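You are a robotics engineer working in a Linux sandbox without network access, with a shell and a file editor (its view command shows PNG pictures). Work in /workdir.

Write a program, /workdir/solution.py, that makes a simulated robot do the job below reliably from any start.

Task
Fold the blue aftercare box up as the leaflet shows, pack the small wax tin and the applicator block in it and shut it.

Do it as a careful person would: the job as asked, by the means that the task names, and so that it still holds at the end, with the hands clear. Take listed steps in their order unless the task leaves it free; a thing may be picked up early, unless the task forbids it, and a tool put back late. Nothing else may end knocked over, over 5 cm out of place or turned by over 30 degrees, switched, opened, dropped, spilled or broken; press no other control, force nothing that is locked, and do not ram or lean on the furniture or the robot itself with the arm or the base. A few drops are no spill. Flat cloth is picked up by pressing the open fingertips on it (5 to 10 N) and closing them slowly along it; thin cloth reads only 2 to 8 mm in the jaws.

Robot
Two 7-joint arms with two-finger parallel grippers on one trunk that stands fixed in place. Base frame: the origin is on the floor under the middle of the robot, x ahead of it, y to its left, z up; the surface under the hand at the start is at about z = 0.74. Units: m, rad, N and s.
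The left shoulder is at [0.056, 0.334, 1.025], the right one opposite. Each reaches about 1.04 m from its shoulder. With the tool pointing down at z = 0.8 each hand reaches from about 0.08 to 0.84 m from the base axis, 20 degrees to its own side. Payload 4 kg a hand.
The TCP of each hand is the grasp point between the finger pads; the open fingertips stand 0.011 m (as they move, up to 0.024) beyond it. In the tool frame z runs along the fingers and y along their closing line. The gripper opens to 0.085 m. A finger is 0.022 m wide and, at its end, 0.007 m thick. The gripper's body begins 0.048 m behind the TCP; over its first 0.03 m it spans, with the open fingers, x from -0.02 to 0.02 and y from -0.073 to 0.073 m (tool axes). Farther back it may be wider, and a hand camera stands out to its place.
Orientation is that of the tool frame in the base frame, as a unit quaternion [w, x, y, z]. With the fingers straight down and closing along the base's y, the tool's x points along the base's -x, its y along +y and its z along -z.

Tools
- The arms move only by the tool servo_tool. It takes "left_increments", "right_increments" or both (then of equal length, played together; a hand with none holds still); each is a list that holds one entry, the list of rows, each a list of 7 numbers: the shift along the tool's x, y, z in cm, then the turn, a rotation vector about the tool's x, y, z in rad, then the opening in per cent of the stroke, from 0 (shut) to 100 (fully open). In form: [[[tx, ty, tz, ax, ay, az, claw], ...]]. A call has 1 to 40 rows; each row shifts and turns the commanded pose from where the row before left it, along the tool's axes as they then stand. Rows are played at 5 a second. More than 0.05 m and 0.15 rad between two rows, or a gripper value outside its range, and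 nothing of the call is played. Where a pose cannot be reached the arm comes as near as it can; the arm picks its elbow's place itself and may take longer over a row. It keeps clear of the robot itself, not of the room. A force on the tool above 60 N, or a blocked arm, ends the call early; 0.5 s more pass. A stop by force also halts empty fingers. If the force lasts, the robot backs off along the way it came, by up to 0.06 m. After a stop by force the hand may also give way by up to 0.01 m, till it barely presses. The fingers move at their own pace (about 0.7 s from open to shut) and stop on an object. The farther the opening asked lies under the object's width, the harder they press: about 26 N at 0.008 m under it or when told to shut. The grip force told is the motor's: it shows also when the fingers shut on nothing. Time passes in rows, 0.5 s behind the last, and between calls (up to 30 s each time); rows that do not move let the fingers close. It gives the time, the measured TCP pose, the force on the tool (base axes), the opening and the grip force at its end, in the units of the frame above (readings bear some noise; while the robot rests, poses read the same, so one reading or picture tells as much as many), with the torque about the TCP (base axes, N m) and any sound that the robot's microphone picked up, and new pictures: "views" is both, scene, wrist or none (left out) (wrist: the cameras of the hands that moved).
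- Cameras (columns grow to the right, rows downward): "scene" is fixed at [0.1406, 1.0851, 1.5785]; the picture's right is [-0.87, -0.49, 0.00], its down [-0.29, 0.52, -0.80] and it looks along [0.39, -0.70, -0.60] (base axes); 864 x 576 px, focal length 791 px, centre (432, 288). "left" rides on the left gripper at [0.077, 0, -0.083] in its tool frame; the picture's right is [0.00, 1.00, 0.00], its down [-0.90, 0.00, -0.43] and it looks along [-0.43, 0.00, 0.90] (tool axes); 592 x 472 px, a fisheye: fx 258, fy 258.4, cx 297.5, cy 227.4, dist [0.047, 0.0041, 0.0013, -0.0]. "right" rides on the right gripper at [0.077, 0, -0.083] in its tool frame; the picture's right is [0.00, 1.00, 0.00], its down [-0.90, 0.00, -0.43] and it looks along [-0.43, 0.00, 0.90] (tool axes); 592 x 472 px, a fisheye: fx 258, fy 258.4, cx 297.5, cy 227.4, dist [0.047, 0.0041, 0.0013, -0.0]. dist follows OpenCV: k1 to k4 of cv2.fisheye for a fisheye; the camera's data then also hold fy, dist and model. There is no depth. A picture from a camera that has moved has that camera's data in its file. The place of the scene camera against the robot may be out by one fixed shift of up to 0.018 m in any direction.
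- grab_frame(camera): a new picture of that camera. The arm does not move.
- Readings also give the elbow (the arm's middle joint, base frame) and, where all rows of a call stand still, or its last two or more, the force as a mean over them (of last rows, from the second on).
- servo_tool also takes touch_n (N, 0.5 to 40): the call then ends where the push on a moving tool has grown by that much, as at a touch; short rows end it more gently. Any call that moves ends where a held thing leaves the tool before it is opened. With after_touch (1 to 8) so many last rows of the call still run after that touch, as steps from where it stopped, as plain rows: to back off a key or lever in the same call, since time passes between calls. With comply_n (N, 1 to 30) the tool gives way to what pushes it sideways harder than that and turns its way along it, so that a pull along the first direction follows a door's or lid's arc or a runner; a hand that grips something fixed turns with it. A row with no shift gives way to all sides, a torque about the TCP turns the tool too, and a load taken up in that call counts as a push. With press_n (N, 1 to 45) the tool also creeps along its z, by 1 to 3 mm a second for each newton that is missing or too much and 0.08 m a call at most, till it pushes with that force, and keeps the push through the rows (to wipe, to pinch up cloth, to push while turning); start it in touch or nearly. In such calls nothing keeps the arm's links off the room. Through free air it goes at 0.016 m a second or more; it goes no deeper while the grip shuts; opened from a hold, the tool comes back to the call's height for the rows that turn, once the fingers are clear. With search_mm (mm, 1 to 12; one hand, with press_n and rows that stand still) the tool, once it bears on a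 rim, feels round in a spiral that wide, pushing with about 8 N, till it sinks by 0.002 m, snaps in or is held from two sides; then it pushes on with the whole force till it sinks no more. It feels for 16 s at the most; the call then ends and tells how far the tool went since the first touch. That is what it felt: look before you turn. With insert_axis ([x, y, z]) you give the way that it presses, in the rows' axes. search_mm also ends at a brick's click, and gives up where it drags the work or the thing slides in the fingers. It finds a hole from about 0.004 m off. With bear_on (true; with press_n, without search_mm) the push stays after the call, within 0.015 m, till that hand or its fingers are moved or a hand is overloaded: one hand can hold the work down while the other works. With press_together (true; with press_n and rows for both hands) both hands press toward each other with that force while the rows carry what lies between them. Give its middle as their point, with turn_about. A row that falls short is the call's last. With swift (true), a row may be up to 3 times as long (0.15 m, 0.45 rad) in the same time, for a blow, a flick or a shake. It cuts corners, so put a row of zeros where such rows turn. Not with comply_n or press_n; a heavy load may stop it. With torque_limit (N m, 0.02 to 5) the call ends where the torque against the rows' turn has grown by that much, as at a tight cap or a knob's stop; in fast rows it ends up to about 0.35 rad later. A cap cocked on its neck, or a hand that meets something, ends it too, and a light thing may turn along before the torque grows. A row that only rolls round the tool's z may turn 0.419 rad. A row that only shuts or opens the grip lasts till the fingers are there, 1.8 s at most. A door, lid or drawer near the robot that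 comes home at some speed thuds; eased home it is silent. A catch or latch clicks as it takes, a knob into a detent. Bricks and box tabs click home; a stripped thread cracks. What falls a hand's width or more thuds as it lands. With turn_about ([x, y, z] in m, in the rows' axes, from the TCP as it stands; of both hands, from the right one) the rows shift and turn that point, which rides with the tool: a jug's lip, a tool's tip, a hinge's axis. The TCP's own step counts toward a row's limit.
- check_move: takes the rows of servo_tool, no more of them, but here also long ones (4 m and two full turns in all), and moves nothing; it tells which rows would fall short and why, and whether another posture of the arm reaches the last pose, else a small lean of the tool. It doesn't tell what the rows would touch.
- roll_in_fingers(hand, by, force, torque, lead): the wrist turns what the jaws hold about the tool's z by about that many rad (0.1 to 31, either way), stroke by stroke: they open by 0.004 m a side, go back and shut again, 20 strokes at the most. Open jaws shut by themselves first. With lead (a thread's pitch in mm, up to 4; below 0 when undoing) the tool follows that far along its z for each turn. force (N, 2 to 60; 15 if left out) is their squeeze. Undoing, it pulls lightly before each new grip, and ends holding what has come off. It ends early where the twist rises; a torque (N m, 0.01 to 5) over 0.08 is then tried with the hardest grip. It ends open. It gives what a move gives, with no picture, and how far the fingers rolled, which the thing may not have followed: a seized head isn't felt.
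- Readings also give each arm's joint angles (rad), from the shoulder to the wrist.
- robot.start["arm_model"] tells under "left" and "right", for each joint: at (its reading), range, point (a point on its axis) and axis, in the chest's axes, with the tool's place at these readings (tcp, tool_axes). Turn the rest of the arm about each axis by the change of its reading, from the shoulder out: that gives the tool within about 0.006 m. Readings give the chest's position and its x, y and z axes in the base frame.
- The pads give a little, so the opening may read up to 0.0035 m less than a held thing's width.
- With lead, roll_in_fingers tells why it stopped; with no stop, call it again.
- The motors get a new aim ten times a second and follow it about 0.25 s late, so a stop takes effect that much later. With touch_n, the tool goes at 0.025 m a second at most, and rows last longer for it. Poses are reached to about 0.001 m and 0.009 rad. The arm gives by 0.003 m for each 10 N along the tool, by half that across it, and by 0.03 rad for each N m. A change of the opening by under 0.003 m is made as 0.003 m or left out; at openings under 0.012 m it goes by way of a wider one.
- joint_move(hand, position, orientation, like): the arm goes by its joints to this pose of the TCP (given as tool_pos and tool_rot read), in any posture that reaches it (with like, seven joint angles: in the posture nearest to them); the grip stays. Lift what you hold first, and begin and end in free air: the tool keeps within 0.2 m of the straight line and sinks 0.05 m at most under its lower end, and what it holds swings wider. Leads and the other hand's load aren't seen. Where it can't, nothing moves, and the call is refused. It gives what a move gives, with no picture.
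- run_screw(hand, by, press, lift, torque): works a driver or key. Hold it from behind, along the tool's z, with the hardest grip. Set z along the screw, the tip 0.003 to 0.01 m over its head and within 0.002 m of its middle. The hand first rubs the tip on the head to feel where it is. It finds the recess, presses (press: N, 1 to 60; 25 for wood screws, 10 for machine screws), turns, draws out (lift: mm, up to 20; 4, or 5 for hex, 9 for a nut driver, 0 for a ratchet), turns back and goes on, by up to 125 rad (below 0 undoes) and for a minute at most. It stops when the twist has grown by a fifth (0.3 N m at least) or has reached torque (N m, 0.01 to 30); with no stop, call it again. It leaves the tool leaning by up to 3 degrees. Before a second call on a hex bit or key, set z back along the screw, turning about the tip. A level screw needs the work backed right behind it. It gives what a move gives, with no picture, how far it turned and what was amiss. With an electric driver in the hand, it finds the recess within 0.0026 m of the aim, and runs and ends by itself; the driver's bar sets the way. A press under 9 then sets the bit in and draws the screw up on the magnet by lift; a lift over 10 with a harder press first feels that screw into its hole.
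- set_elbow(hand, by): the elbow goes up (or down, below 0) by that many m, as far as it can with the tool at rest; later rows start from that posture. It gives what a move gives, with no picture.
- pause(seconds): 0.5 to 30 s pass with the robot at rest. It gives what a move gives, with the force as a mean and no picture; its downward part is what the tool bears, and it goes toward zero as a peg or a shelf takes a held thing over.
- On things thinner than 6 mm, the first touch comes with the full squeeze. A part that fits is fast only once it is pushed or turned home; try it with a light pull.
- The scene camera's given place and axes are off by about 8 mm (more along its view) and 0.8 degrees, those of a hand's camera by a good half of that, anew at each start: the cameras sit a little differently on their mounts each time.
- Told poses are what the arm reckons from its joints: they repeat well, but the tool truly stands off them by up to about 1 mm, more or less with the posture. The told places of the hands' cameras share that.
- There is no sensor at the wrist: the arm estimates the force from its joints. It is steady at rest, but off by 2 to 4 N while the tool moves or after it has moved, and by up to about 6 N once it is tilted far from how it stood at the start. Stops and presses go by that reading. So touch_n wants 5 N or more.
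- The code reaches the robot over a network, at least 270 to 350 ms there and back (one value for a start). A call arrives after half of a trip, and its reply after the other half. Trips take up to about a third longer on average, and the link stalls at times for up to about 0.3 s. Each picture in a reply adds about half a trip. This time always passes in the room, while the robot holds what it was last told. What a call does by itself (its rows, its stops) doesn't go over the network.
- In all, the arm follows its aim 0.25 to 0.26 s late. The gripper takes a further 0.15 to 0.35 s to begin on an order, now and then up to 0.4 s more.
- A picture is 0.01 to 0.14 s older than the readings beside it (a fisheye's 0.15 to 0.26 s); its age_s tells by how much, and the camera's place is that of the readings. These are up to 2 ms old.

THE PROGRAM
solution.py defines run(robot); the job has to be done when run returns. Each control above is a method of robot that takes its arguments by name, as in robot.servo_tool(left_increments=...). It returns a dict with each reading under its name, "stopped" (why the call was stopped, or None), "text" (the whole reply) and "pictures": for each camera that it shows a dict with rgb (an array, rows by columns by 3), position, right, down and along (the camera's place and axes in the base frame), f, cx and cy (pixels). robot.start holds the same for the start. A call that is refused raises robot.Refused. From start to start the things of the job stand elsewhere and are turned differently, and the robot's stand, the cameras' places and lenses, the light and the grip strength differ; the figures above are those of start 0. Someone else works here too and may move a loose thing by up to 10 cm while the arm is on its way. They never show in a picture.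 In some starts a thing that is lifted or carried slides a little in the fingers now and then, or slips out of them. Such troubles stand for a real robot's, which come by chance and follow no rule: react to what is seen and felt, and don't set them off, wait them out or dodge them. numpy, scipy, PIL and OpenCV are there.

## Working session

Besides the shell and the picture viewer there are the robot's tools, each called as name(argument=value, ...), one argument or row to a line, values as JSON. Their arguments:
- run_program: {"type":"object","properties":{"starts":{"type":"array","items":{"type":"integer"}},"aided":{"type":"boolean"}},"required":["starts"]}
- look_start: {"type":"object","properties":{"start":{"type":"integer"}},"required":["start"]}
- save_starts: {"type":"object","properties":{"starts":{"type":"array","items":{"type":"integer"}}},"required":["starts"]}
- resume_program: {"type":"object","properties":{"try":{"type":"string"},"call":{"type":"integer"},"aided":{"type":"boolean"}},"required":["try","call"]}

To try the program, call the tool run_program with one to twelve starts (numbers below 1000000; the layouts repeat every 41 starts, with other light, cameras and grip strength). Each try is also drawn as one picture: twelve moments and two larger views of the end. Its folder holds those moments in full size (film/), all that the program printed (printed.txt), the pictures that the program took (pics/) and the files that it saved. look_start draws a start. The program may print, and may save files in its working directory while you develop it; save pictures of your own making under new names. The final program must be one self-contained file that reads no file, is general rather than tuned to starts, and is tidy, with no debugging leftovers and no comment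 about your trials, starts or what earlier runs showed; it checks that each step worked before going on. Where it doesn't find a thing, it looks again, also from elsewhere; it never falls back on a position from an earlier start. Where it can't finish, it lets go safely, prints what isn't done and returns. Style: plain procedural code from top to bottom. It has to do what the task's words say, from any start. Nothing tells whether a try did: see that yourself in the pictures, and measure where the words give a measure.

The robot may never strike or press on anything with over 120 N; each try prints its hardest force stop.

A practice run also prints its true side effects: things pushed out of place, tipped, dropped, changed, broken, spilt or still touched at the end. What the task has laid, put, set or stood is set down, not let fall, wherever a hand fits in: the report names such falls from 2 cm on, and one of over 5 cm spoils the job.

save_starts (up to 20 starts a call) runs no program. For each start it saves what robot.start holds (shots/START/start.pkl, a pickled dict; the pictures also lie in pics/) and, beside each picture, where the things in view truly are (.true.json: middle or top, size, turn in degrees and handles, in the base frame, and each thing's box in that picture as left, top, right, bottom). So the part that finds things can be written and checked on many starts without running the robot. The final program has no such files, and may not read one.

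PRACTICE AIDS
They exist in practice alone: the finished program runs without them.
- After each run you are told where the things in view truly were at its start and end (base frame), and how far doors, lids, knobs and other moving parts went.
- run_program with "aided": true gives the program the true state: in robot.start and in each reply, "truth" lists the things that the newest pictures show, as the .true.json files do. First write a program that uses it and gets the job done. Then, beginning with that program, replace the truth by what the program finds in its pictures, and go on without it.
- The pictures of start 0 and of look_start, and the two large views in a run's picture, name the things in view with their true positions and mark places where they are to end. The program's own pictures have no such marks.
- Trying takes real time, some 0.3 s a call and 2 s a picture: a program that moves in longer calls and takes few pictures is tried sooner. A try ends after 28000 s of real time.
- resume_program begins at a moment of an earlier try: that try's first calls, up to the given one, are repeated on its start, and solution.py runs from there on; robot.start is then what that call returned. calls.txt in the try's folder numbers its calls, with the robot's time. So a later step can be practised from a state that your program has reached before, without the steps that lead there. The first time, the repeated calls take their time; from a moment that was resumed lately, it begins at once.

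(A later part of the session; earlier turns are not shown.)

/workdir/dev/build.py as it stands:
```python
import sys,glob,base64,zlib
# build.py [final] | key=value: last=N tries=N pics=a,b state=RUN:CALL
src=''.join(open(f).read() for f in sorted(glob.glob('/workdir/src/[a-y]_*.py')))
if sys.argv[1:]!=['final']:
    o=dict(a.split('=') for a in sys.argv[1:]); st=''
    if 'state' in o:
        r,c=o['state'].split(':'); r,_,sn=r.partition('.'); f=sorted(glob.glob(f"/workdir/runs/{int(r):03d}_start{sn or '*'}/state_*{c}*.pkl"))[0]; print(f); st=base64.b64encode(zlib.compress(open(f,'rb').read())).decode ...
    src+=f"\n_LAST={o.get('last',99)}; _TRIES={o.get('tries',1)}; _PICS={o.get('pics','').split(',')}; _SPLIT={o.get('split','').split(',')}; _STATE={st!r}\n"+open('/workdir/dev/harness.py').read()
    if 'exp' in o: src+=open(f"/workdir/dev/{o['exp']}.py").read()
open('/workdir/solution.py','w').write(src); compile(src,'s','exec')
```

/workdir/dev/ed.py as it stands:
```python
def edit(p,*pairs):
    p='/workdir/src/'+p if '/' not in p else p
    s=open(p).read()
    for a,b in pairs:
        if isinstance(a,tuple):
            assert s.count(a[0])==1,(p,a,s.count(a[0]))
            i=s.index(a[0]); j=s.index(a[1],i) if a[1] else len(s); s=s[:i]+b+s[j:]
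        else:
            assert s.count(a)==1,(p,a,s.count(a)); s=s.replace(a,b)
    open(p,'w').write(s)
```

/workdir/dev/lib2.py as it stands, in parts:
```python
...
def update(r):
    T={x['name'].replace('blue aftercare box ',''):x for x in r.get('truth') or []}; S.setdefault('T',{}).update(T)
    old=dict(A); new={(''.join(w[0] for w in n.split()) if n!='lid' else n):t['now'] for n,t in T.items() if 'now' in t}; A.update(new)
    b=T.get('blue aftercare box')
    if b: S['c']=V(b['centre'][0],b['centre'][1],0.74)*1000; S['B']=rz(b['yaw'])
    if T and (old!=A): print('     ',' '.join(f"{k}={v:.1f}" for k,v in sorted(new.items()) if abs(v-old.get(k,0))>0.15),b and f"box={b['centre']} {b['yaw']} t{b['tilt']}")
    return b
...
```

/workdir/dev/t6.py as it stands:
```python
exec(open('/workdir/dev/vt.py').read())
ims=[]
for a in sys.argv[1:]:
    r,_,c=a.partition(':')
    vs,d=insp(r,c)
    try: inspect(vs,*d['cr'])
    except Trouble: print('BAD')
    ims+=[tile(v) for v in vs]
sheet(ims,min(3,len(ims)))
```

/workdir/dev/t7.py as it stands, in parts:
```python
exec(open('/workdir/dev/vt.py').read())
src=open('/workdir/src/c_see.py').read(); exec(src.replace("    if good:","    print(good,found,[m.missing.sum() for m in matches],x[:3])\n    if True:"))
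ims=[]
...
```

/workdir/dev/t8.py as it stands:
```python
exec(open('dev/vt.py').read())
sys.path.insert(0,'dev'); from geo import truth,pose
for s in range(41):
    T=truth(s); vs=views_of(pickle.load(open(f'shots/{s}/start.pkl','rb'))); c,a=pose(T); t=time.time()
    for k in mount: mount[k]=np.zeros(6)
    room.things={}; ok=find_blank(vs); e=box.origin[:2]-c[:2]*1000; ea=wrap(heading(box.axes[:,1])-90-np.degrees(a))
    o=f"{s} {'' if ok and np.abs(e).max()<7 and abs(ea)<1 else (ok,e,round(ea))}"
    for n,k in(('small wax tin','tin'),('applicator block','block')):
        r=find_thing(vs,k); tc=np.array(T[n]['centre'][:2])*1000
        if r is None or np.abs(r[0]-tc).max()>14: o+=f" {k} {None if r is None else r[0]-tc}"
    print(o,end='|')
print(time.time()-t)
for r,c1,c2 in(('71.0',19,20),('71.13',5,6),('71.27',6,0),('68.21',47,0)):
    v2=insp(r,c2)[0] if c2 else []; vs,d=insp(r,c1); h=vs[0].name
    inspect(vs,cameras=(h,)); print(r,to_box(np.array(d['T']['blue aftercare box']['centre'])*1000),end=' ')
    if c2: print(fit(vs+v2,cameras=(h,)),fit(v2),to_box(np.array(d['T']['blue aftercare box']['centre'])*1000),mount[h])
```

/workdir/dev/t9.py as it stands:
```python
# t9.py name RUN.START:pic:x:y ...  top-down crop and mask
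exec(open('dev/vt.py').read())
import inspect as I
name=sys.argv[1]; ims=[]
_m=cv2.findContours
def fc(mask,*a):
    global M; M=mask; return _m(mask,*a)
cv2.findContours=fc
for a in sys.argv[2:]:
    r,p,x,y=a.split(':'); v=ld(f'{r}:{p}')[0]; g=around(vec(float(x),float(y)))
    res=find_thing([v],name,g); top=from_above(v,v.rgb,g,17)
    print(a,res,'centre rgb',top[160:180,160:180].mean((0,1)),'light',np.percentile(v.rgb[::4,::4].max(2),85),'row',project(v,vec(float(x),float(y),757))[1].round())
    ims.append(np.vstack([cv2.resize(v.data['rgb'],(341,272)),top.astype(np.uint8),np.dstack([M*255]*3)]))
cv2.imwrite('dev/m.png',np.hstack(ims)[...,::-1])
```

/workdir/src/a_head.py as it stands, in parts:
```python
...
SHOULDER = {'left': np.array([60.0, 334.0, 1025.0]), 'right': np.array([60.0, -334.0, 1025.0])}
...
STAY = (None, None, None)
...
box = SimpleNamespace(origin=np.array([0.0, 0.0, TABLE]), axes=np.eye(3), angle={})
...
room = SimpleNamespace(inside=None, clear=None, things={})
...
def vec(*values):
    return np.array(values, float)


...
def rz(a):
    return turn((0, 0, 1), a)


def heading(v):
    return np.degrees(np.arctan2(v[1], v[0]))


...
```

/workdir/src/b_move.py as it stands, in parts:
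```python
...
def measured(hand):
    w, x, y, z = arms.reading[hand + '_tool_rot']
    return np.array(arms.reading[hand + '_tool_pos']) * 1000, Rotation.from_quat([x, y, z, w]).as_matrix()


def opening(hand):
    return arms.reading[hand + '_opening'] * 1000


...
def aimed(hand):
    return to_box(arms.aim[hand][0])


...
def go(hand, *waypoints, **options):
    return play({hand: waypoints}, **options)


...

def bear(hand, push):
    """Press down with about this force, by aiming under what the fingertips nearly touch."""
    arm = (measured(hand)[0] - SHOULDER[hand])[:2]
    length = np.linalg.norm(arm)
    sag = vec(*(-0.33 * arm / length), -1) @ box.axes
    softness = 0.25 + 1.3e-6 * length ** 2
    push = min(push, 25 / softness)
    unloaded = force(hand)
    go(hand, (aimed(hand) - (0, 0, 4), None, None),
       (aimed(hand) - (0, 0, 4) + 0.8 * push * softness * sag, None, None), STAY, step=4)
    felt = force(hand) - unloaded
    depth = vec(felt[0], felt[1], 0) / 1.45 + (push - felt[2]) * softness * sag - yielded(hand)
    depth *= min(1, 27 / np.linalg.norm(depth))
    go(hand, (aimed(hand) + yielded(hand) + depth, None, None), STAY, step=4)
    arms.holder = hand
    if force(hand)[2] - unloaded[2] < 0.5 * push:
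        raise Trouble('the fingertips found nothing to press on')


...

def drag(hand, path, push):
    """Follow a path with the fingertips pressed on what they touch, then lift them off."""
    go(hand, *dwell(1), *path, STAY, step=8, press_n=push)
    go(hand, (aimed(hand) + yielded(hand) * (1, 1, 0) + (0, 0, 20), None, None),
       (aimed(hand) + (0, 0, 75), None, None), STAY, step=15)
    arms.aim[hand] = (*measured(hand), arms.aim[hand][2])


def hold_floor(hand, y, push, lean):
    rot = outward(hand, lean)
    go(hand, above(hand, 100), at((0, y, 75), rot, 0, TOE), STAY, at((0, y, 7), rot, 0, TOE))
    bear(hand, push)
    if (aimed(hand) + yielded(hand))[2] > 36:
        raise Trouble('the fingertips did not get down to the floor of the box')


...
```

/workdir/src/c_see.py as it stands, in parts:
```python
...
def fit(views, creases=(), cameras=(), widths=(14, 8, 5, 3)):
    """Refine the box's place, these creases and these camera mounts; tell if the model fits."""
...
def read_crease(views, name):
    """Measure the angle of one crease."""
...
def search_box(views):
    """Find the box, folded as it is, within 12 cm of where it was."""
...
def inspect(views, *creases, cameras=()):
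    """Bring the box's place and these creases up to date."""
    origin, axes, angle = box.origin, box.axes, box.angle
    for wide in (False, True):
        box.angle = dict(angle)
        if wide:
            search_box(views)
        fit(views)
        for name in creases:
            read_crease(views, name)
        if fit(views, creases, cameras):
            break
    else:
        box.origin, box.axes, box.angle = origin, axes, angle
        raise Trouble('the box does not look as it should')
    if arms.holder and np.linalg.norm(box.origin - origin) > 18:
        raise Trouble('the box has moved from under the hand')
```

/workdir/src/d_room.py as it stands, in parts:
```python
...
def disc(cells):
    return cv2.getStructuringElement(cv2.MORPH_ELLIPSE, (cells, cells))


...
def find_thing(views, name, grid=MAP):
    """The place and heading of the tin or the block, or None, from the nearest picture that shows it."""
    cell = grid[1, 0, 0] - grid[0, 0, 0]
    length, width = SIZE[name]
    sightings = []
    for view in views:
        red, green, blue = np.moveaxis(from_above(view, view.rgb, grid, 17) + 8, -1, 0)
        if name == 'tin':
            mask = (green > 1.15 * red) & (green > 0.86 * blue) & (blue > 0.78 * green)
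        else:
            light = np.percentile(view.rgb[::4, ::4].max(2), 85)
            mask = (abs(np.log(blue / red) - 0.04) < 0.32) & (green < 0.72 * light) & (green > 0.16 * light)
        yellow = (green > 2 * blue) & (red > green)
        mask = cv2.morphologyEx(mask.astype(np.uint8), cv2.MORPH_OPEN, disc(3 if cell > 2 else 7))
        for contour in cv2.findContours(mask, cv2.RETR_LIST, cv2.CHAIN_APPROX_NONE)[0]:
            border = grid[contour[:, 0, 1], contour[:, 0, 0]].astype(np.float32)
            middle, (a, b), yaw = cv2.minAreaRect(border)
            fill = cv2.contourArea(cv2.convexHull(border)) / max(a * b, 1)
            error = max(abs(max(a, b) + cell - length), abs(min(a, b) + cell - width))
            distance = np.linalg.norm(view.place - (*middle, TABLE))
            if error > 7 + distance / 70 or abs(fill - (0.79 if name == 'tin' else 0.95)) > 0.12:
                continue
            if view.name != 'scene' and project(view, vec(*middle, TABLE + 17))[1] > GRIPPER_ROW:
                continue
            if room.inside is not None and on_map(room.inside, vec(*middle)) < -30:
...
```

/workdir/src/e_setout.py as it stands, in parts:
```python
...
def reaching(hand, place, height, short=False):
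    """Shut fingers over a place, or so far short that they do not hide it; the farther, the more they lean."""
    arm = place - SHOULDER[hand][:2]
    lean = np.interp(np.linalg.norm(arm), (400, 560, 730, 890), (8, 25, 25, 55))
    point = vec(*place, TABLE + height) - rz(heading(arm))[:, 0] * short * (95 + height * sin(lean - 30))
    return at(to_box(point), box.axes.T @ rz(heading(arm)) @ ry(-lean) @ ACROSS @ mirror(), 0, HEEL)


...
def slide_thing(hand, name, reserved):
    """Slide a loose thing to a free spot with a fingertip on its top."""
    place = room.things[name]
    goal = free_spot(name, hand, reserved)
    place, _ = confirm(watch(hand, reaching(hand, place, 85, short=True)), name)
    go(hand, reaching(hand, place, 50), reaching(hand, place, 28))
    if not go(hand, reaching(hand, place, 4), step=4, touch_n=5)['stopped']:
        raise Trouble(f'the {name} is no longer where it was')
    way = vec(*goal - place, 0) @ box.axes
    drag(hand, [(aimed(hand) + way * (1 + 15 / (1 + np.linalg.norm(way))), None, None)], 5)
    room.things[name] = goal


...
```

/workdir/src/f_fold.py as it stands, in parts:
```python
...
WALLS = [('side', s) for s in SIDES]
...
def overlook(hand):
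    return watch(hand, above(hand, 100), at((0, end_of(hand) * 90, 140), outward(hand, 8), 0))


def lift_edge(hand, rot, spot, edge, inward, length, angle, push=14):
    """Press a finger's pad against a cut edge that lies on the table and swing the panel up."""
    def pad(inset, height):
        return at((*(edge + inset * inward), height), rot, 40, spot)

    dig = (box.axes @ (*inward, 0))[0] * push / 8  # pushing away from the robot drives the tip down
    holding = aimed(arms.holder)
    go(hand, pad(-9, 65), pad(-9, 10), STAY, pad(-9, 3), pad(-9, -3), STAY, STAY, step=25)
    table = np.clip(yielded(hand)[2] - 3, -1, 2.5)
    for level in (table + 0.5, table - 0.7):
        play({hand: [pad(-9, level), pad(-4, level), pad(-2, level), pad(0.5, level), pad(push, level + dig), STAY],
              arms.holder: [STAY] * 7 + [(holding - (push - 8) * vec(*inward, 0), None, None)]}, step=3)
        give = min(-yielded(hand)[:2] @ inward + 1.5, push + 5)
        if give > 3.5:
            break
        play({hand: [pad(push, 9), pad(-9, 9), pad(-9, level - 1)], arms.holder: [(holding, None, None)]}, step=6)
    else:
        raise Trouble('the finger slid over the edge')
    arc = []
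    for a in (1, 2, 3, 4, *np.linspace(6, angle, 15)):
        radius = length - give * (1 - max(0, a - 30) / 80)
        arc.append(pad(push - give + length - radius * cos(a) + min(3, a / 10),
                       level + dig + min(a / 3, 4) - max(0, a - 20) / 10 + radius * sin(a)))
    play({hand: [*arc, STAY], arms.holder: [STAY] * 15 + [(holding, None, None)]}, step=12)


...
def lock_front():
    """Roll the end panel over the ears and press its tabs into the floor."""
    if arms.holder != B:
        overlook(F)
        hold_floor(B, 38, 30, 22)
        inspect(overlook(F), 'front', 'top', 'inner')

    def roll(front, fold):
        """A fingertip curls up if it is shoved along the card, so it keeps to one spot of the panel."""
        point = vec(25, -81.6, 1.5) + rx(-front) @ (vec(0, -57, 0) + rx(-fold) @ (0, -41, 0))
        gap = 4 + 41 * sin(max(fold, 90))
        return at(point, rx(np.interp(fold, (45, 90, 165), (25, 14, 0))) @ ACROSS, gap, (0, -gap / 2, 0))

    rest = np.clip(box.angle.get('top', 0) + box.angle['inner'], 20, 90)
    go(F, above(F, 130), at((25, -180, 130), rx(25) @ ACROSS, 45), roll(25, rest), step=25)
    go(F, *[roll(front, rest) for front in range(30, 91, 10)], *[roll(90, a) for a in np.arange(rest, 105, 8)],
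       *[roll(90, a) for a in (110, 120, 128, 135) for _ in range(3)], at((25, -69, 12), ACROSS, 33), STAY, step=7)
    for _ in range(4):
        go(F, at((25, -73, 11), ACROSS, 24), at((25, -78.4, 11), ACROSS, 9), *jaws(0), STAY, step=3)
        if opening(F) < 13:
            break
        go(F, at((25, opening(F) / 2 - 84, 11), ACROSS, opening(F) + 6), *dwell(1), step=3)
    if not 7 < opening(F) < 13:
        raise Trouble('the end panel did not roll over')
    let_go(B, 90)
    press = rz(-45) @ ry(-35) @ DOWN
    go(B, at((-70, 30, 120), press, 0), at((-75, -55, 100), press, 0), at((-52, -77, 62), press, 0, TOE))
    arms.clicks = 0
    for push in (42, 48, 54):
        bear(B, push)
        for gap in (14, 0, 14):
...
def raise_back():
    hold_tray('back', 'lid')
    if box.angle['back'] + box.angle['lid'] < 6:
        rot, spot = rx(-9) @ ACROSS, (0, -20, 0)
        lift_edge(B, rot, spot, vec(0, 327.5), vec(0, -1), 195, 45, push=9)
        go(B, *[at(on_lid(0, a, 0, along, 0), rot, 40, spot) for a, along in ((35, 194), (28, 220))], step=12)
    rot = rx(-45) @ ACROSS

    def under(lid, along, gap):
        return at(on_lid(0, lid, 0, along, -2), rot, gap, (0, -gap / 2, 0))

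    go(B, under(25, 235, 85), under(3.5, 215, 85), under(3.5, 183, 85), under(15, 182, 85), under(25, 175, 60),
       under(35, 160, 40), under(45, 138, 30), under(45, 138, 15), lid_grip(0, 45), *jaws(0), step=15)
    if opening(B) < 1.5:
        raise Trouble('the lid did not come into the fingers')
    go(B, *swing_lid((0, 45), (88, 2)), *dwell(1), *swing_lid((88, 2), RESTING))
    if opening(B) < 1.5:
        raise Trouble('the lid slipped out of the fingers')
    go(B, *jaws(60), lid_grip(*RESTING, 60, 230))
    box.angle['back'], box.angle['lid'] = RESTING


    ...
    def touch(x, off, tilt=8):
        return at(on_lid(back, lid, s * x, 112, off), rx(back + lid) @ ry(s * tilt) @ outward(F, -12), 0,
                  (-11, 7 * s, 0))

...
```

resume_program(
  try="077_start13",
  call=98,
  aided=true,
)

```text
start 13: the program ran to its end; ended at 407 s after 13 calls; force stops 0; side effects: care box is still touched; picture: runs/078_start13/film.png
truly, at the start (base frame, m): blue aftercare box middle [0.544, 0.138, 0.741], turned -21.0 degrees; small wax tin middle [0.624, -0.183, 0.749], turned -60.0 degrees; blue aftercare box inside top [0.544, 0.14, 0.743], turned -21.0 degrees; applicator block middle [0.833, -0.067, 0.749], turned 33.0 degrees; blue aftercare box left back ear middle [0.487, 0.274, 0.741], turned to 0.0 degrees (shut 90.0, open 0.0); blue aftercare box left side middle [0.448, 0.175, 0.741], turned to -0.0 degrees (shut 90.0, open 0.0); blue aftercare box back wall middle [0.582, 0.238, 0.741], turned to -0.0 degrees (shut 90.0, open 0.0); blue aftercare box left lid wing middle [0.534, 0.37, 0.741], turned to 0.0 degrees (shut 90.0, open 0.0); blue aftercare box lid middle [0.619, 0.334, 0.741], turned to 0.0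 degrees (shut 90.0, open 0.0); blue aftercare box inner wall middle [0.484, -0.015, 0.741], turned to 0.0 degrees (shut 90.0, open 0.0); blue aftercare box left front ear middle [0.41, 0.075, 0.741], turned to -0.0 degrees (shut 90.0, open 0.0); blue aftercare box wall top middle [0.495, 0.011, 0.741], turned to -0.0 degrees (shut 90.0, open 0.0); blue aftercare box right back ear middle [0.677, 0.201, 0.741], turned to 0.0 degrees (shut 90.0, open 0.0); blue aftercare box right front ear middle [0.6, 0.001, 0.741], turned to -0.0 degrees (shut 90.0, open 0.0); blue aftercare box front wall middle [0.505, 0.038, 0.741], turned to -0.0 degrees (shut 90.0, open 0.0); blue aftercare box right side middle [0.639, 0.102, 0.741], turned to -0.0 degrees (shut 90.0, open 0.0)
truly, at the end (base frame, m): blue aftercare box middle [0.474, 0.066, 0.741], turned -2.0 degrees; small wax tin middle [0.624, -0.183, 0.749], turned -60.0 degrees; blue aftercare box inside top [0.474, 0.068, 0.743], turned -2.0 degrees; blue aftercare box inner wall middle [0.471, -0.009, 0.767], turned to 90.0 degrees (shut 90.0, open 0.0); blue aftercare box front wall middle [0.471, -0.016, 0.767], turned to 89.4 degrees (shut 90.0, open 0.0); blue aftercare box wall top middle [0.471, -0.012, 0.793], turned to 89.2 degrees (shut 90.0, open 0.0); blue aftercare box right front ear middle [0.518, -0.014, 0.767], turned to 89.6 degrees (shut 90.0, open 0.0); blue aftercare box left front ear middle [0.423, -0.011, 0.767], turned to 89.6 degrees (shut 90.0, open 0.0); blue aftercare box right side middle [0.55, 0.063, 0.767], turned to 89.3 degrees (shut 90.0, open 0.0); blue aftercare box left side middle [0.397, 0.069, 0.767], turned to 89.3 degrees (shut 90.0, open 0.0); blue aftercare box right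 back ear middle [0.525, 0.141, 0.767], turned to 93.3 degrees (shut 90.0, open 0.0); blue aftercare box left back ear middle [0.428, 0.145, 0.767], turned to 92.2 degrees (shut 90.0, open 0.0); blue aftercare box lid flap middle [0.485, 0.372, 0.745], turned to 8.3 degrees (shut 90.0, open 0.0); blue aftercare box back wall middle [0.477, 0.173, 0.741], turned to 0.0 degrees (shut 90.0, open 0.0); blue aftercare box lid middle [0.481, 0.275, 0.741], turned to -0.0 degrees (shut 90.0, open 0.0); blue aftercare box left lid wing middle [0.39, 0.282, 0.742], turned to 0.0 degrees (shut 90.0, open 0.0)
truly, parts that move: blue aftercare box left back ear turns from 90 (shut) to 0 (open) degrees: 0 at the start, -35.6 to 156.7 on the way, 92.2 at the end; blue aftercare box left side turns from 90 (shut) to 0 (open) degrees: -0 at the start, -0 to 148.7 on the way, 89.3 at the end; blue aftercare box back wall turns from 90 (shut) to 0 (open) degrees: -0 at the start, -0.8 to -0 on the way, 0 at the end; blue aftercare box left lid wing turns from 90 (shut) to 0 (open) degrees: 0 at the start, 0 to 0 on the way, 0 at the end; blue aftercare box lid turns from 90 (shut) to 0 (open) degrees: 0 at the start, 0 to 9.6 on the way, -0 at the end; blue aftercare box inner wall turns from 90 (shut) to 0 (open) degrees: 0 at the start, -6.3 to 121 on the way, 90 at the end; blue aftercare box left front ear turns from 90 (shut) to 0 (open) degrees: -0 at the start, -35.6 to 157.5 on the way, 89.6 at the end; blue aftercare box wall top turns from 90 (shut) to 0 (open) degrees: -0 at the start, -2.6 to 90.3 on the way, 89.2 at the end
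The box is folded, packed and shut.
```

```bash
cd /workdir && dev/l 78 . 150 160; python3 dev/t6.py 77.5 73.13
```

```text
/workdir/runs/078_start13
99 374s hold_tray<experiment B[-70.8 189.3 241] e[-0.8 -0.7 0] f[-1 -1 0] o85.1/0 
100 379s hold_floor<hold_tray F[1.3 -29.4 34.5] e[1.3 1.4 1.1] f[1 2 -1] o0.0/21 
101 381s bear<hold_floor F[0.2 -30.1 28.8] e[3.4 3.6 12.5] f[0 2 19] o0.0/18 
102 382s bear<hold_floor F[0.1 -30.2 28.7] e[4.3 3.8 15.1] f[1 3 22] o0.0/18 
103 384s hold_tray<experiment B[-71 188.8 241.4] e[-1 -1.2 0.4] f[0 -1 1] o85.1/0 hold[0.1 -30.2][1 2 22] 
 T front=89.4 top=89.2 inner=90.0 s-=89.3 e--=89.6 e-+=92.3 s+=89.3 e+-=89.6 e++=93.3 box[-1.9 2.4 1.] -0.3d t0
 SEE box[-0.3 0.8 1.] -0.1d t0 back 5/0 lid -7/-0
104 390s lift_edge<experiment B[-0.6 321.6 25.1] e[-0.6 1.7 4.8] f[-4 2 13] o41.6/2 hold[1.9 -31.9][1 3 22] 
105 393s lift_edge<experiment B[0 309.2 25.8] e[0 7.3 0.2] f[-1 10 1] o42.8/6 hold[1.9 -31.9][0 1 24] 
106 395s lift_edge<experiment B[0.1 307.8 39.7] e[0.1 6.7 -0.2] f[0 12 0] o42.8/7 hold[1.9 -32.1][0 0 24] 
 T lid=2.5 flap=7.0 box[-0.2 -0.2 1.] -0.1d t0
107 397s lift_edge<experiment B[-0.1 303.3 67.4] e[-0.1 6.3 0.6] f[0 11 2] o42.5/6 hold[1.9 -32.2][0 0 24] 
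 T lid=9.6 flap=11.6 box[-0.2 -0.2 1.] -0.1d t0
108 399s lift_edge<experiment B[0.2 285 101.2] e[0.2 -0.2 0] f[1 -1 2] o40.3/0 hold[1.9 -32.3][0 0 24] 
 T lid=0.0 flap=8.3 box[-0.2 -0.2 1.] -0.1d t0
109 401s lift_edge<experiment B[0.1 267.9 132.7] e[0.1 0.2 0.5] f[-1 0 1] o40.3/0 hold[1.9 -32.3][0 0 25] 
 T box[-0.2 -0.2 1.] -0.1d t0
110 403s lift_edge<experiment B[-0.4 245.2 160.1] e[-0.4 -0.4 0.2] f[1 -1 1] o40.3/0 hold[1.9 -32.2][0 0 24] 
 T box[-0.2 -0.2 1.] -0.1d t0
111 406s experiment B[0.1 310.1 128.2] e[0.1 -0.3 0.1] f[0 -1 0] o40.3/0 hold[1.9 -32.2][0 0 25] 
 T box[-0.2 -0.2 1.] -0.1d t0
BAD
BAD
```

View /workdir/dev/m.png

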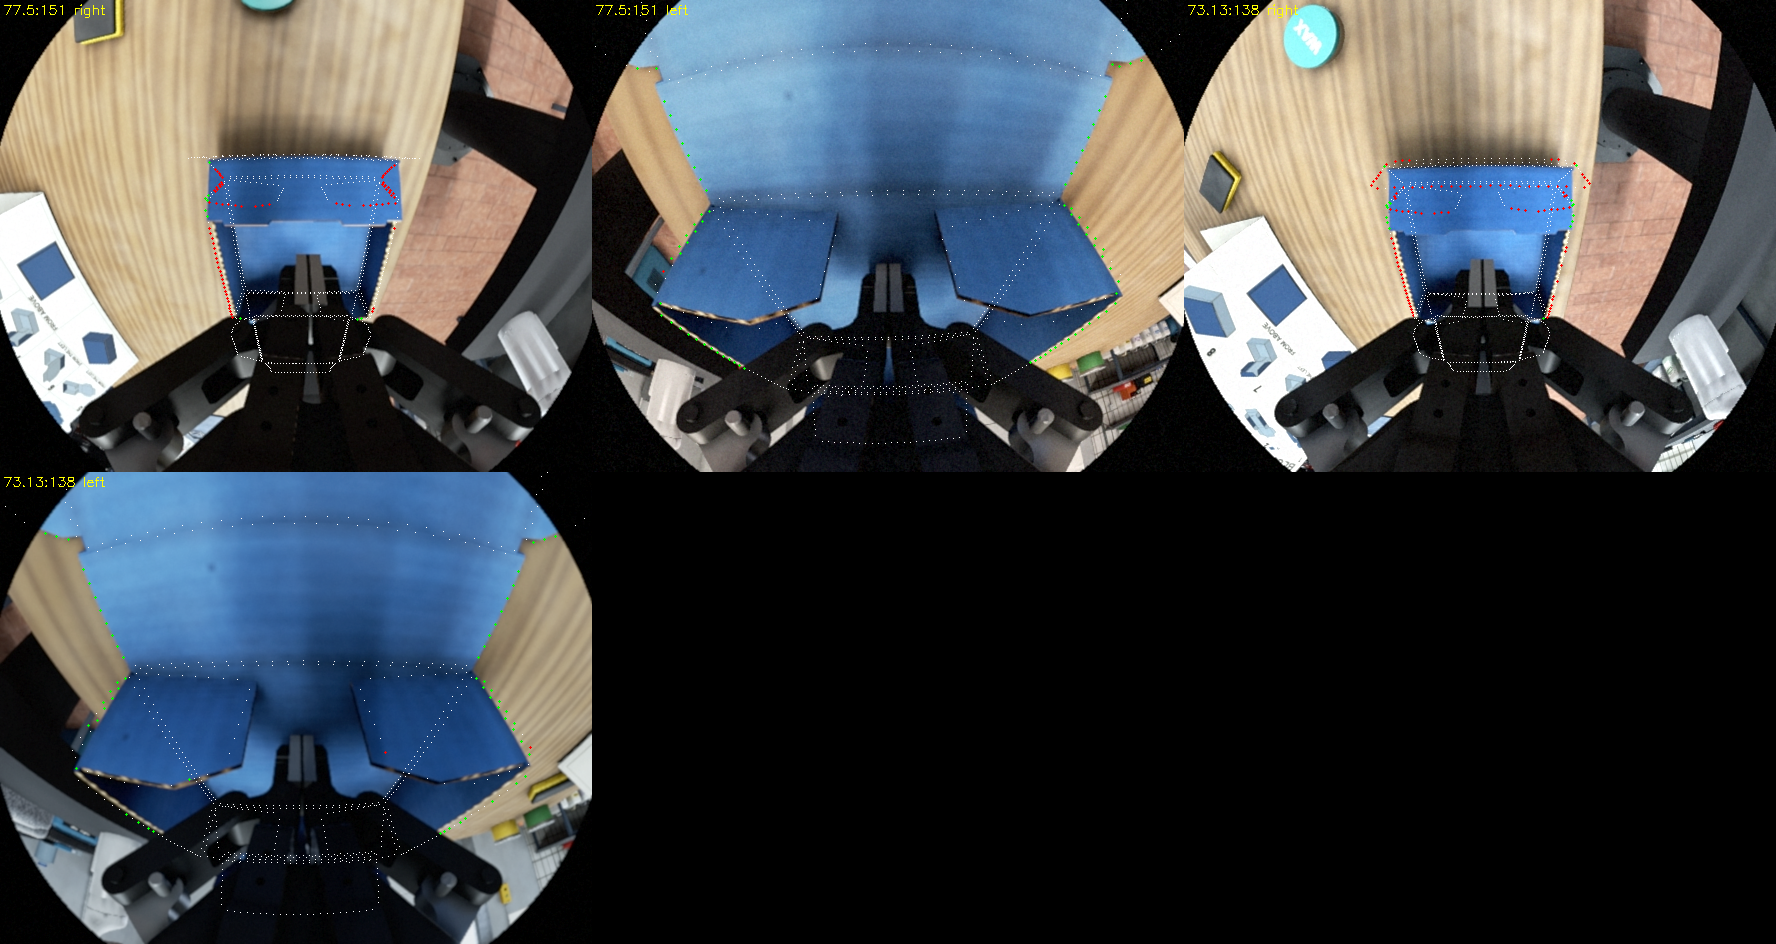

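```bash
cd /workdir && cat > /tmp/e.py <<'E'
exec(open('dev/ed.py').read())
edit('f_fold.py',("length, angle, push=14):","length, angle, push=14, squeeze=19):"),
("radius = length - give * (1 - max(0, a - 30) / 80)","radius = length - min(give, squeeze) * (1 - max(0, a - 30) / 80)"),
("195, 45, push=9)","195, 45, push=9, squeeze=4.5)"),
("    if not 7 < opening(F) < 13:","    box.angle.update({'top': 20, 'inner': 68, **dict.fromkeys(WALLS, 87)})\n    if not 7 < opening(F) < 13:"),
("inspect(overlook(F), 'front', 'top', 'inner')","inspect(overlook(F), *WALLS, 'front', 'inner')"))
edit('c_see.py',(("    for wide in (False, True):","    else:\n        box.origin, box.axes, box.angle = origin"),'''    for wide, names in ((False, creases), (True, creases), (False, (*reversed(angle), *creases))):
        box.origin, box.axes, box.angle = origin, axes, dict(angle)
        if wide:
            search_box(views)
        fit(views)
        for name in names:
            read_crease(views, name)
        if fit(views, list(dict.fromkeys(names)), cameras):
            break
'''))
E
python3 /tmp/e.py; cat dev/t5.py; python3 dev/t5.py 77.5:151 73.13:138; python3 dev/build.py state=77.13:098_raise_back tries=2
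```

```text
exec(open('/workdir/dev/vt.py').read())
def nm(k): return k if isinstance(k,str) else k[0][0]+''.join('-+'[x>0] for x in k[1:])
for a in sys.argv[1:]:
    r,_,c=a.partition(':')
    for f in sorted(glob.glob(rdir(r)+'/insp_*.pkl')):
        call=int(f[-7:-4])
        if c and call<int(c): continue
        vs,d=insp(r,call); cr=d['cr']
        t=time.time()
        try: inspect(vs,*cr); ok=''
        except Trouble: ok='BAD'
        pl=panel_places(box.origin,box.axes,box.angle); ms=[match_edges(v,pl,3) for v in vs]
        print(r,call,ok,f'{time.time()-t:.1f}s',[(int(m.found.sum()),int(m.missing.sum())) for m in ms],to_box(np.array(d['T']['blue aftercare box']['centre'])*1000)[:2],' '.join(f"{nm(k)} {box.angle[k]:.0f}/{d['ang'].get(k,-99):.0f}" for k in cr))
77.5 151  16.8s [(113, 0), (75, 1)] [0.6 0.1] front 54/52 top -27/15 inner 107/68
73.13 138  16.3s [(110, 0), (71, 0)] [0.2 1.7] front 56/51 top -24/22 inner 111/68
/workdir/runs/077_start13/state_098_raise_back.pkl
```

resume_program(
  try="077_start13",
  call=98,
  aided=true,
)

```text
start 13: the program ran to its end; ended at 674 s after 84 calls; force stops 0; side effects: none; picture: runs/079_start13/film.png
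truly, at the start (base frame, m): blue aftercare box middle [0.544, 0.138, 0.741], turned -21.0 degrees; small wax tin middle [0.624, -0.183, 0.749], turned -60.0 degrees; blue aftercare box inside top [0.544, 0.14, 0.743], turned -21.0 degrees; applicator block middle [0.833, -0.067, 0.749], turned 33.0 degrees; blue aftercare box left back ear middle [0.487, 0.274, 0.741], turned to 0.0 degrees (shut 90.0, open 0.0); blue aftercare box left side middle [0.448, 0.175, 0.741], turned to -0.0 degrees (shut 90.0, open 0.0); blue aftercare box back wall middle [0.582, 0.238, 0.741], turned to -0.0 degrees (shut 90.0, open 0.0); blue aftercare box left lid wing middle [0.534, 0.37, 0.741], turned to 0.0 degrees (shut 90.0, open 0.0); blue aftercare box lid middle [0.619, 0.334, 0.741], turned to 0.0 degrees (shut 90.0, open 0.0); blue aftercare box inner wall middle [0.484, -0.015, 0.741], turned to 0.0 degrees (shut 90.0, open 0.0); blue aftercare box left front ear middle [0.41, 0.075, 0.741], turned to -0.0 degrees (shut 90.0, open 0.0); blue aftercare box wall top middle [0.495, 0.011, 0.741], turned to -0.0 degrees (shut 90.0, open 0.0); blue aftercare box right back ear middle [0.677, 0.201, 0.741], turned to 0.0 degrees (shut 90.0, open 0.0); blue aftercare box right front ear middle [0.6, 0.001, 0.741], turned to -0.0 degrees (shut 90.0, open 0.0); blue aftercare box front wall middle [0.505, 0.038, 0.741], turned to -0.0 degrees (shut 90.0, open 0.0); blue aftercare box right side middle [0.639, 0.102, 0.741], turned to -0.0 degrees (shut 90.0, open 0.0)
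truly, at the end (base frame, m): blue aftercare box middle [0.475, 0.08, 0.741], turned -2.0 degrees; small wax tin middle [0.475, 0.046, 0.752], turned -1.0 degrees; blue aftercare box inside top [0.475, 0.082, 0.743], turned -2.0 degrees; applicator block middle [0.688, -0.122, 0.749], turned 33.0 degrees; blue aftercare box lid flap middle [0.482, 0.323, 0.886], turned to 49.4 degrees (shut 90.0, open 0.0); blue aftercare box right front ear middle [0.52, 0.001, 0.767], turned to 89.6 degrees (shut 90.0, open 0.0); blue aftercare box wall top middle [0.473, 0.002, 0.793], turned to 89.1 degrees (shut 90.0, open 0.0); blue aftercare box left lid wing middle [0.411, 0.257, 0.833], turned to 98.0 degrees (shut 90.0, open 0.0); blue aftercare box right side middle [0.552, 0.078, 0.767], turned to 89.3 degrees (shut 90.0, open 0.0); blue aftercare box front wall middle [0.473, -0.002, 0.767], turned to 89.4 degrees (shut 90.0, open 0.0); blue aftercare box inner wall middle [0.473, 0.006, 0.767], turned to 90.1 degrees (shut 90.0, open 0.0); blue aftercare box lid middle [0.48, 0.265, 0.816], turned to 9.7 degrees (shut 90.0, open 0.0); blue aftercare box left front ear middle [0.425, 0.003, 0.767], turned to 89.6 degrees (shut 90.0, open 0.0); scent pot middle [0.92, -0.32, 0.76], turned -99.0 degrees; blue aftercare box right lid wing middle [0.55, 0.253, 0.833], turned to 95.4 degrees (shut 90.0, open 0.0); blue aftercare box right back ear middle [0.525, 0.155, 0.767], turned to 93.2 degrees (shut 90.0, open 0.0)
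truly, parts that move: blue aftercare box left back ear turns from 90 (shut) to 0 (open) degrees: 0 at the start, 0 to 92.3 on the way, 92.2 at the end; blue aftercare box left side turns from 90 (shut) to 0 (open) degrees: -0 at the start, -0 to 89.3 on the way, 89.3 at the end; blue aftercare box back wall turns from 90 (shut) to 0 (open) degrees: -0 at the start, -0 to 61.7 on the way, 30.2 at the end; blue aftercare box left lid wing turns from 90 (shut) to 0 (open) degrees: 0 at the start, 0 to 164.7 on the way, 98 at the end; blue aftercare box lid turns from 90 (shut) to 0 (open) degrees: 0 at the start, 0 to 43.1 on the way, 9.7 at the end; blue aftercare box inner wall turns from 90 (shut) to 0 (open) degrees: 0 at the start, 0 to 90.1 on the way, 90.1 at the end; blue aftercare box left front ear turns from 90 (shut) to 0 (open) degrees: -0 at the start, -0 to 89.6 on the way, 89.6 at the end; blue aftercare box wall top turns from 90 (shut) to 0 (open) degrees: -0 at the start, -0 to 89.2 on the way, 89.1 at the end
Trying to pack the block: stopped in row 30 (right hand): the arm was blocked; the commanded pose is now the measured one
Trying to pack the block: the block is no longer where it was
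Not done: pack the block; shut the lid
```

```bash
cd /workdir && dev/l 79 lift_edge 5 130; dev/l 79 '== pack_block' 60 150 | grep -vE "clear_hands|^ T"; ls runs/079_start13/pics | grep png | tail -6 | tr '\n' ' '; tail -22 runs/079_start13/calls.txt | head -8 | cut -c1-200
```

```text
/workdir/runs/079_start13
104 390s lift_edge<raise_back B[0.3 321.5 24.9] e[0.3 1.5 4.6] f[-3 2 12] o41.6/2 hold[2.2 -32][0 2 24] 
105 393s lift_edge<raise_back B[0.5 309 25.9] e[0.5 7 0.5] f[-1 10 3] o42.8/7 hold[2.2 -32][-1 0 25] 
106 398s lift_edge<raise_back B[0.2 250.7 164.8] e[0.2 2.9 2.6] f[-1 6 6] o41.6/4 hold[2.2 -32.2][0 2 24] 
107 400s raise_back B[0.3 309.1 127.9] e[0.3 -1.3 -0.2] f[0 0 1] o40.3/0 hold[2.2 -32.2][0 1 24] 
108 407s raise_back B[-0.3 244.7 115.9] e[-0.3 -2.5 -0.1] f[-1 -3 3] o3.2/23 hold[2.2 -32.2][0 2 24] 
/workdir/runs/079_start13
== pack_block at call 148 [475.5 80.] -1.3
149 597s stand_aside<nearest_hand B[-153.3 368.3 277.4] e[0.5 0.7 0.3] f[0 -1 1] o60.5/0 
150 602s hover_over<pack F[225.9 -188.3 230.1] e[0.1 -0.3 -0.2] f[2 1 1] o0.0/22 
 SEE block [835. -66.5] (array([2. , 0.5]), 0, 0.749, 0)
151 605s slide_thing<pack F[249.5 -180.4 109.5] e[-0.4 -0.2 -0.7] f[1 4 2] o0.0/21 
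 SEE block [834.5 -66.7] (array([1.5, 0.3]), 0, 0.749, 0)
152 607s slide_thing<pack F[355.3 -141.3 53.4] e[0.4 0 0.2] f[3 3 2] o0.0/21 
153 609s slide_thing<pack F[355.1 -141.4 42.8] e[0.2 -0.1 13.6] f[0 2 2] o0.0/18 TOUCH 6
154 616s drag<slide_thing F[234.8 -191.1 39.9] e[50.6 20.8 -2.9] f[-3 1 7] o0.0/18 stopped in row 30 (right hand): the arm was blocked; the commanded 
== TROUBLE stopped in row 30 (right hand): the arm was blocked; the commanded pose is now the measured one
== pack_block at call 161 [475.5 80.] -1.3
162 630s stand_aside<nearest_hand B[-153.2 368 277.9] e[0.6 0.4 0.8] f[0 -1 1] o60.5/0 
163 632s hover_over<pack F[228.5 -190.4 227.2] e[1.8 -1.6 -3] f[-1 3 1] o0.0/21 
 SEE block None None
164 636s surveys<<genexpr> F[28.8 -187.7 291.8] e[0.1 1.7 0.8] f[-1 0 0] o85.1/0 B[-11 250 291.8] e[0.1 0.2 0.8] f[-1 -1 2] o85.1/0 
 SEE block [733.5 -104.3] (array([1.5, -0.3]), 1, 0.749, 0)
165 639s stand_aside<nearest_hand B[-153.4 368.6 277.3] e[0.4 1 0.2] f[0 0 2] o60.5/0 
166 643s hover_over<pack F[189.7 -205 231.4] e[0.2 0.1 0] f[0 2 2] o0.0/22 
 SEE block [735.1 -105.2] (array([3.1, -1.2]), 0, 0.749, 0)
167 645s slide_thing<pack F[181.3 -208.8 111.8] e[0.1 0.5 0.4] f[0 3 1] o0.0/23 
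 SEE block [733.8 -104.5] (array([1.8, -0.5]), 1, 0.749, 0)
168 647s slide_thing<pack F[262.4 -178 55.5] e[0.2 0.8 1.1] f[3 2 1] o0.0/23 
169 649s slide_thing<pack F[262.8 -178 44.6] e[0.6 0.8 14.2] f[-1 1 3] o0.0/18 TOUCH 6
170 653s drag<slide_thing F[203.8 -204 40.6] e[11.8 4.6 -4] f[7 4 15] o0.0/18 
171 655s drag<slide_thing F[197.8 -206.7 104.9] e[5.8 1.9 -14.7] f[2 4 1] o0.0/22 
172 657s stand_aside<nearest_hand B[-153.4 368.5 277.3] e[0.4 0.9 0.2] f[2 -1 0] o60.5/0 
173 659s hover_over<pack F[132.4 -229.1 230.8] e[0.1 0.5 -0.6] f[3 2 0] o0.0/23 
 SEE block [690.2 -122.7] (array([2.2, -0.7]), 2, 0.749, 0)
174 662s pack<pack_block F[218.7 -197.7 125.4] e[-0.5 0.1 -0.6] f[0 0 0] o84.8/0 
 SEE block None None
== TROUBLE the block is no longer where it was
211_right.png 211_scene.png 213_right.png 214_right.png 220_right.png 221_right.png 161 628.0 s servo_tool
162 629.5 s servo_tool
163 632.0 s servo_tool
164 636.5 s servo_tool
165 639.1 s servo_tool
166 642.9 s servo_tool
167 645.2 s servo_tool
168 647.0 s servo_tool
```

```bash
cd /workdir && python3 dev/t9.py block 79:210_r:732:-104 79:221_r:688:-122; grep -n "15[45] " runs/079_start13/calls.txt | head
```

```text
79:210_r:732:-104 None centre rgb [179.7 189.1 193.8] light 222.89722 row 275.0
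79:221_r:688:-122 None centre rgb [53.2 58.9 62.8] light 196.032 row 213.0
154:154 616.2 s servo_tool
155:155 618.4 s servo_tool
```

View /workdir/dev/m.png

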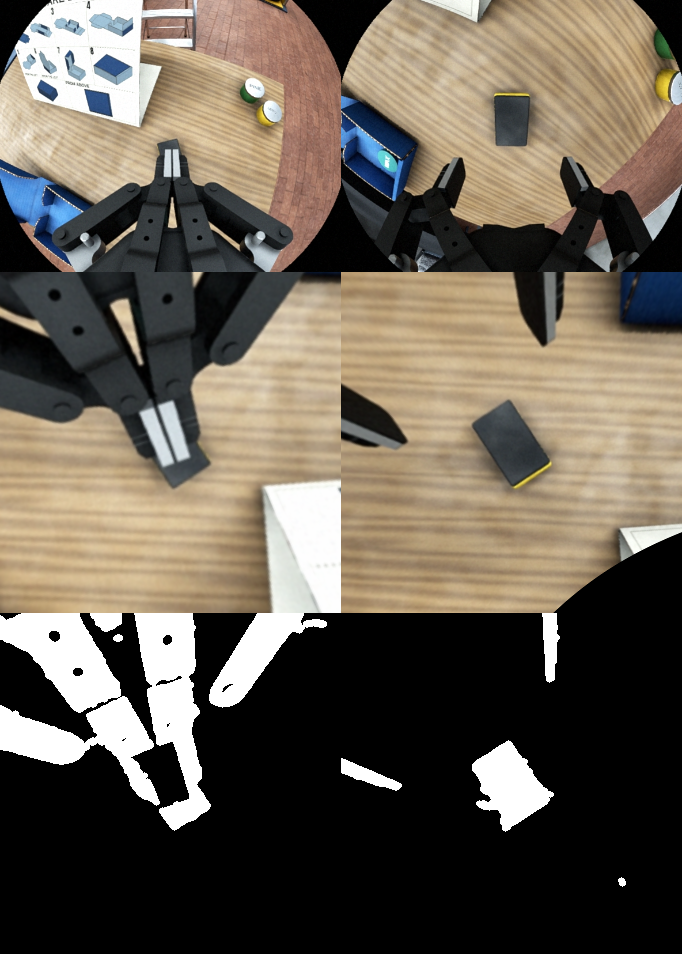

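```bash
cd /workdir && cat > /tmp/e.py <<'E'
exec(open('dev/ed.py').read())
edit('d_room.py',(("        if name == 'tin':\n            mask =","            border = grid"),'''        if name == 'tin':
            masks = [(green > 1.15 * red) & (green > share * blue) & (blue > 0.78 * green) for share in (0.78, 0.86)]
        else:
            shade = green / np.percentile(view.rgb[::4, ::4].max(2), 85)
            masks = [(abs(np.log(blue / red) - 0.04) < 0.32) & (shade > low) & (shade < high)
                     for low in (0.16, 0.24) for high in (0.42, 0.55, 0.72)]
        yellow = (green > 2 * blue) & (red > green)
        masks = [cv2.morphologyEx(mask.astype(np.uint8), cv2.MORPH_OPEN, disc(3 if cell > 2 else 9)) for mask in masks]
        for contour in [c for mask in masks for c in cv2.findContours(mask, cv2.RETR_LIST, cv2.CHAIN_APPROX_NONE)[0]]:
'''))
edit('b_move.py',(("def drag(hand, path, push):","def hold_floor"),""),
(("def bear(hand, push):","    push = min(push"),'''def softness_of(hand):
    """By how many mm the arm gives under one newton from below."""
    return 0.25 + 1.3e-6 * ((measured(hand)[0] - SHOULDER[hand])[:2] ** 2).sum()


def bear(hand, push):
    """Press down with about this force, by aiming under what the fingertips nearly touch."""
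    sag = rz(heading(measured(hand)[0] - SHOULDER[hand])) @ (-0.33, 0, -1) @ box.axes
    softness = softness_of(hand)
'''))
edit('e_setout.py',(("    way = vec(*goal - place, 0) @ box.axes","    room.things[name] = goal"),'''    top = 4 + (aimed(hand) - reaching(hand, place, 4)[0])[2]
    level = top - 1 - 5 * softness_of(hand)
    end = goal + 5 * (goal - place) / (1 + np.linalg.norm(goal - place))
    go(hand, *[reaching(hand, point, level) for point in np.linspace(place, end, 8)], STAY,
       reaching(hand, end, top + 10), reaching(hand, end, 70), step=10)
'''))
E
python3 /tmp/e.py; python3 dev/t9.py block 79:221_r:688:-122 77.27:215_r:769:-185; time python3 dev/t8.py; python3 dev/build.py state=79:148_pack_block tries=2
```

```text
79:221_r:688:-122 (array([ 688.8, -123.3]), 32.47119140625) centre rgb [53.2 58.9 62.8] light 196.032 row 213.0
77.27:215_r:769:-185 (array([ 772.1, -193.9]), 56.30992889404297) centre rgb [56.1 58.6 64.2] light 196.97122 row 211.0
0 |1 |2 |3  block None|4 |5 |6 |7 |8  tin [  1. -21.]|9 |10 |11 |12 |13  block [ 107.4 -140.2]|14  block None|15 |16 |17 |18  block [ 1. 28.]|19 |20 |21 |22 |23 |24 |25 |26 |27 |28 |29 (True, array([-1. , -8.3]), 0)|30 |31 |32 |33 (True, array([-5.7, -7.2]), 0)|34 (True, array([-7.8, -1.1]), 0)|35 |36 |37 |38 |39 (True, array([-0.3, -7.3]), -1) tin [ -5. -17.]|40 (True, array([-7.3, -7.4]), -1)|0.8191275596618652
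71.0 [-4.3  1.3  2. ] True True [-3.9  1.8  2. ] [ 0.1 -0.6  4.4  0.1  0.4  0.2]
71.13 [ 2.5 -3.1  1. ] True True [ 0.3 -2.   1. ] [-2.4  1.1 -4.6  0.3 -0.1 -0.3]
71.27 [-1.4 -2.   1. ] 68.21 [1.9 2.2 2. ] /workdir/runs/079_start13/state_148_pack_block.pkl
real	0m35.350s
user	0m35.714s
sys	0m0.236s
```

resume_program(
  try="079_start13",
  call=148,
  aided=true,
)

```text
start 13: the program ran to its end; ended at 832 s after 68 calls; force stops 0; side effects: none; picture: runs/080_start13/film.png
truly, at the start (base frame, m): blue aftercare box middle [0.544, 0.138, 0.741], turned -21.0 degrees; small wax tin middle [0.624, -0.183, 0.749], turned -60.0 degrees; blue aftercare box inside top [0.544, 0.14, 0.743], turned -21.0 degrees; applicator block middle [0.833, -0.067, 0.749], turned 33.0 degrees; blue aftercare box left back ear middle [0.487, 0.274, 0.741], turned to 0.0 degrees (shut 90.0, open 0.0); blue aftercare box left side middle [0.448, 0.175, 0.741], turned to -0.0 degrees (shut 90.0, open 0.0); blue aftercare box back wall middle [0.582, 0.238, 0.741], turned to -0.0 degrees (shut 90.0, open 0.0); blue aftercare box left lid wing middle [0.534, 0.37, 0.741], turned to 0.0 degrees (shut 90.0, open 0.0); blue aftercare box lid middle [0.619, 0.334, 0.741], turned to 0.0 degrees (shut 90.0, open 0.0); blue aftercare box inner wall middle [0.484, -0.015, 0.741], turned to 0.0 degrees (shut 90.0, open 0.0); blue aftercare box left front ear middle [0.41, 0.075, 0.741], turned to -0.0 degrees (shut 90.0, open 0.0); blue aftercare box wall top middle [0.495, 0.011, 0.741], turned to -0.0 degrees (shut 90.0, open 0.0); blue aftercare box right back ear middle [0.677, 0.201, 0.741], turned to 0.0 degrees (shut 90.0, open 0.0); blue aftercare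 box right front ear middle [0.6, 0.001, 0.741], turned to -0.0 degrees (shut 90.0, open 0.0); blue aftercare box front wall middle [0.505, 0.038, 0.741], turned to -0.0 degrees (shut 90.0, open 0.0); blue aftercare box right side middle [0.639, 0.102, 0.741], turned to -0.0 degrees (shut 90.0, open 0.0)
truly, at the end (base frame, m): blue aftercare box middle [0.474, -0.067, 0.741], turned -1.0 degrees; small wax tin middle [0.474, -0.094, 0.752], turned 0.0 degrees; blue aftercare box inside top [0.474, -0.065, 0.743], turned -1.0 degrees; applicator block middle [0.472, -0.033, 0.752], turned -2.0 degrees; blue aftercare box lid flap middle [0.478, 0.087, 0.934], turned to 26.9 degrees (shut 90.0, open 0.0); blue aftercare box right lid wing middle [0.547, 0.056, 0.847], turned to 94.3 degrees (shut 90.0, open 0.0); blue aftercare box left lid wing middle [0.407, 0.06, 0.847], turned to 97.8 degrees (shut 90.0, open 0.0); blue aftercare box lid middle [0.477, 0.076, 0.84], turned to 51.3 degrees (shut 90.0, open 0.0); blue aftercare box wall top middle [0.472, -0.145, 0.793], turned to 88.6 degrees (shut 90.0, open 0.0); blue aftercare box right back ear middle [0.524, 0.009, 0.767], turned to 93.1 degrees (shut 90.0, open 0.0); blue aftercare box left back ear middle [0.427, 0.012, 0.767], turned to 92.0 degrees (shut 90.0, open 0.0); blue aftercare box right side middle [0.55, -0.069, 0.767], turned to 89.3 degrees (shut 90.0, open 0.0); blue aftercare box left side middle [0.397, -0.065, 0.767], turned to 89.4 degrees (shut 90.0, open 0.0); blue aftercare box inner wall middle [0.472, -0.141, 0.767], turned to 90.6 degrees (shut 90.0, open 0.0); blue aftercare box front wall middle [0.472, -0.149, 0.767], turned to 89.4 degrees (shut 90.0, open 0.0); blue aftercare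 box right front ear middle [0.519, -0.146, 0.767], turned to 89.6 degrees (shut 90.0, open 0.0)
truly, parts that move: blue aftercare box left back ear turns from 90 (shut) to 0 (open) degrees: 0 at the start, 0 to 102.3 on the way, 92 at the end; blue aftercare box left side turns from 90 (shut) to 0 (open) degrees: -0 at the start, -0 to 89.4 on the way, 89.4 at the end; blue aftercare box back wall turns from 90 (shut) to 0 (open) degrees: -0 at the start, -0 to 90.6 on the way, 26.8 at the end; blue aftercare box left lid wing turns from 90 (shut) to 0 (open) degrees: 0 at the start, 0 to 164.7 on the way, 97.8 at the end; blue aftercare box lid turns from 90 (shut) to 0 (open) degrees: 0 at the start, 0 to 90.7 on the way, 51.3 at the end; blue aftercare box inner wall turns from 90 (shut) to 0 (open) degrees: 0 at the start, 0 to 90.6 on the way, 90.6 at the end; blue aftercare box left front ear turns from 90 (shut) to 0 (open) degrees: -0 at the start, -0 to -0 on the way, -0 at the end; blue aftercare box wall top turns from 90 (shut) to 0 (open) degrees: -0 at the start, -0 to 89.2 on the way, 88.6 at the end
Trying to shut the lid: the lid does not stay down
Trying to shut the lid: the box does not look as it should
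Not done: shut the lid
```

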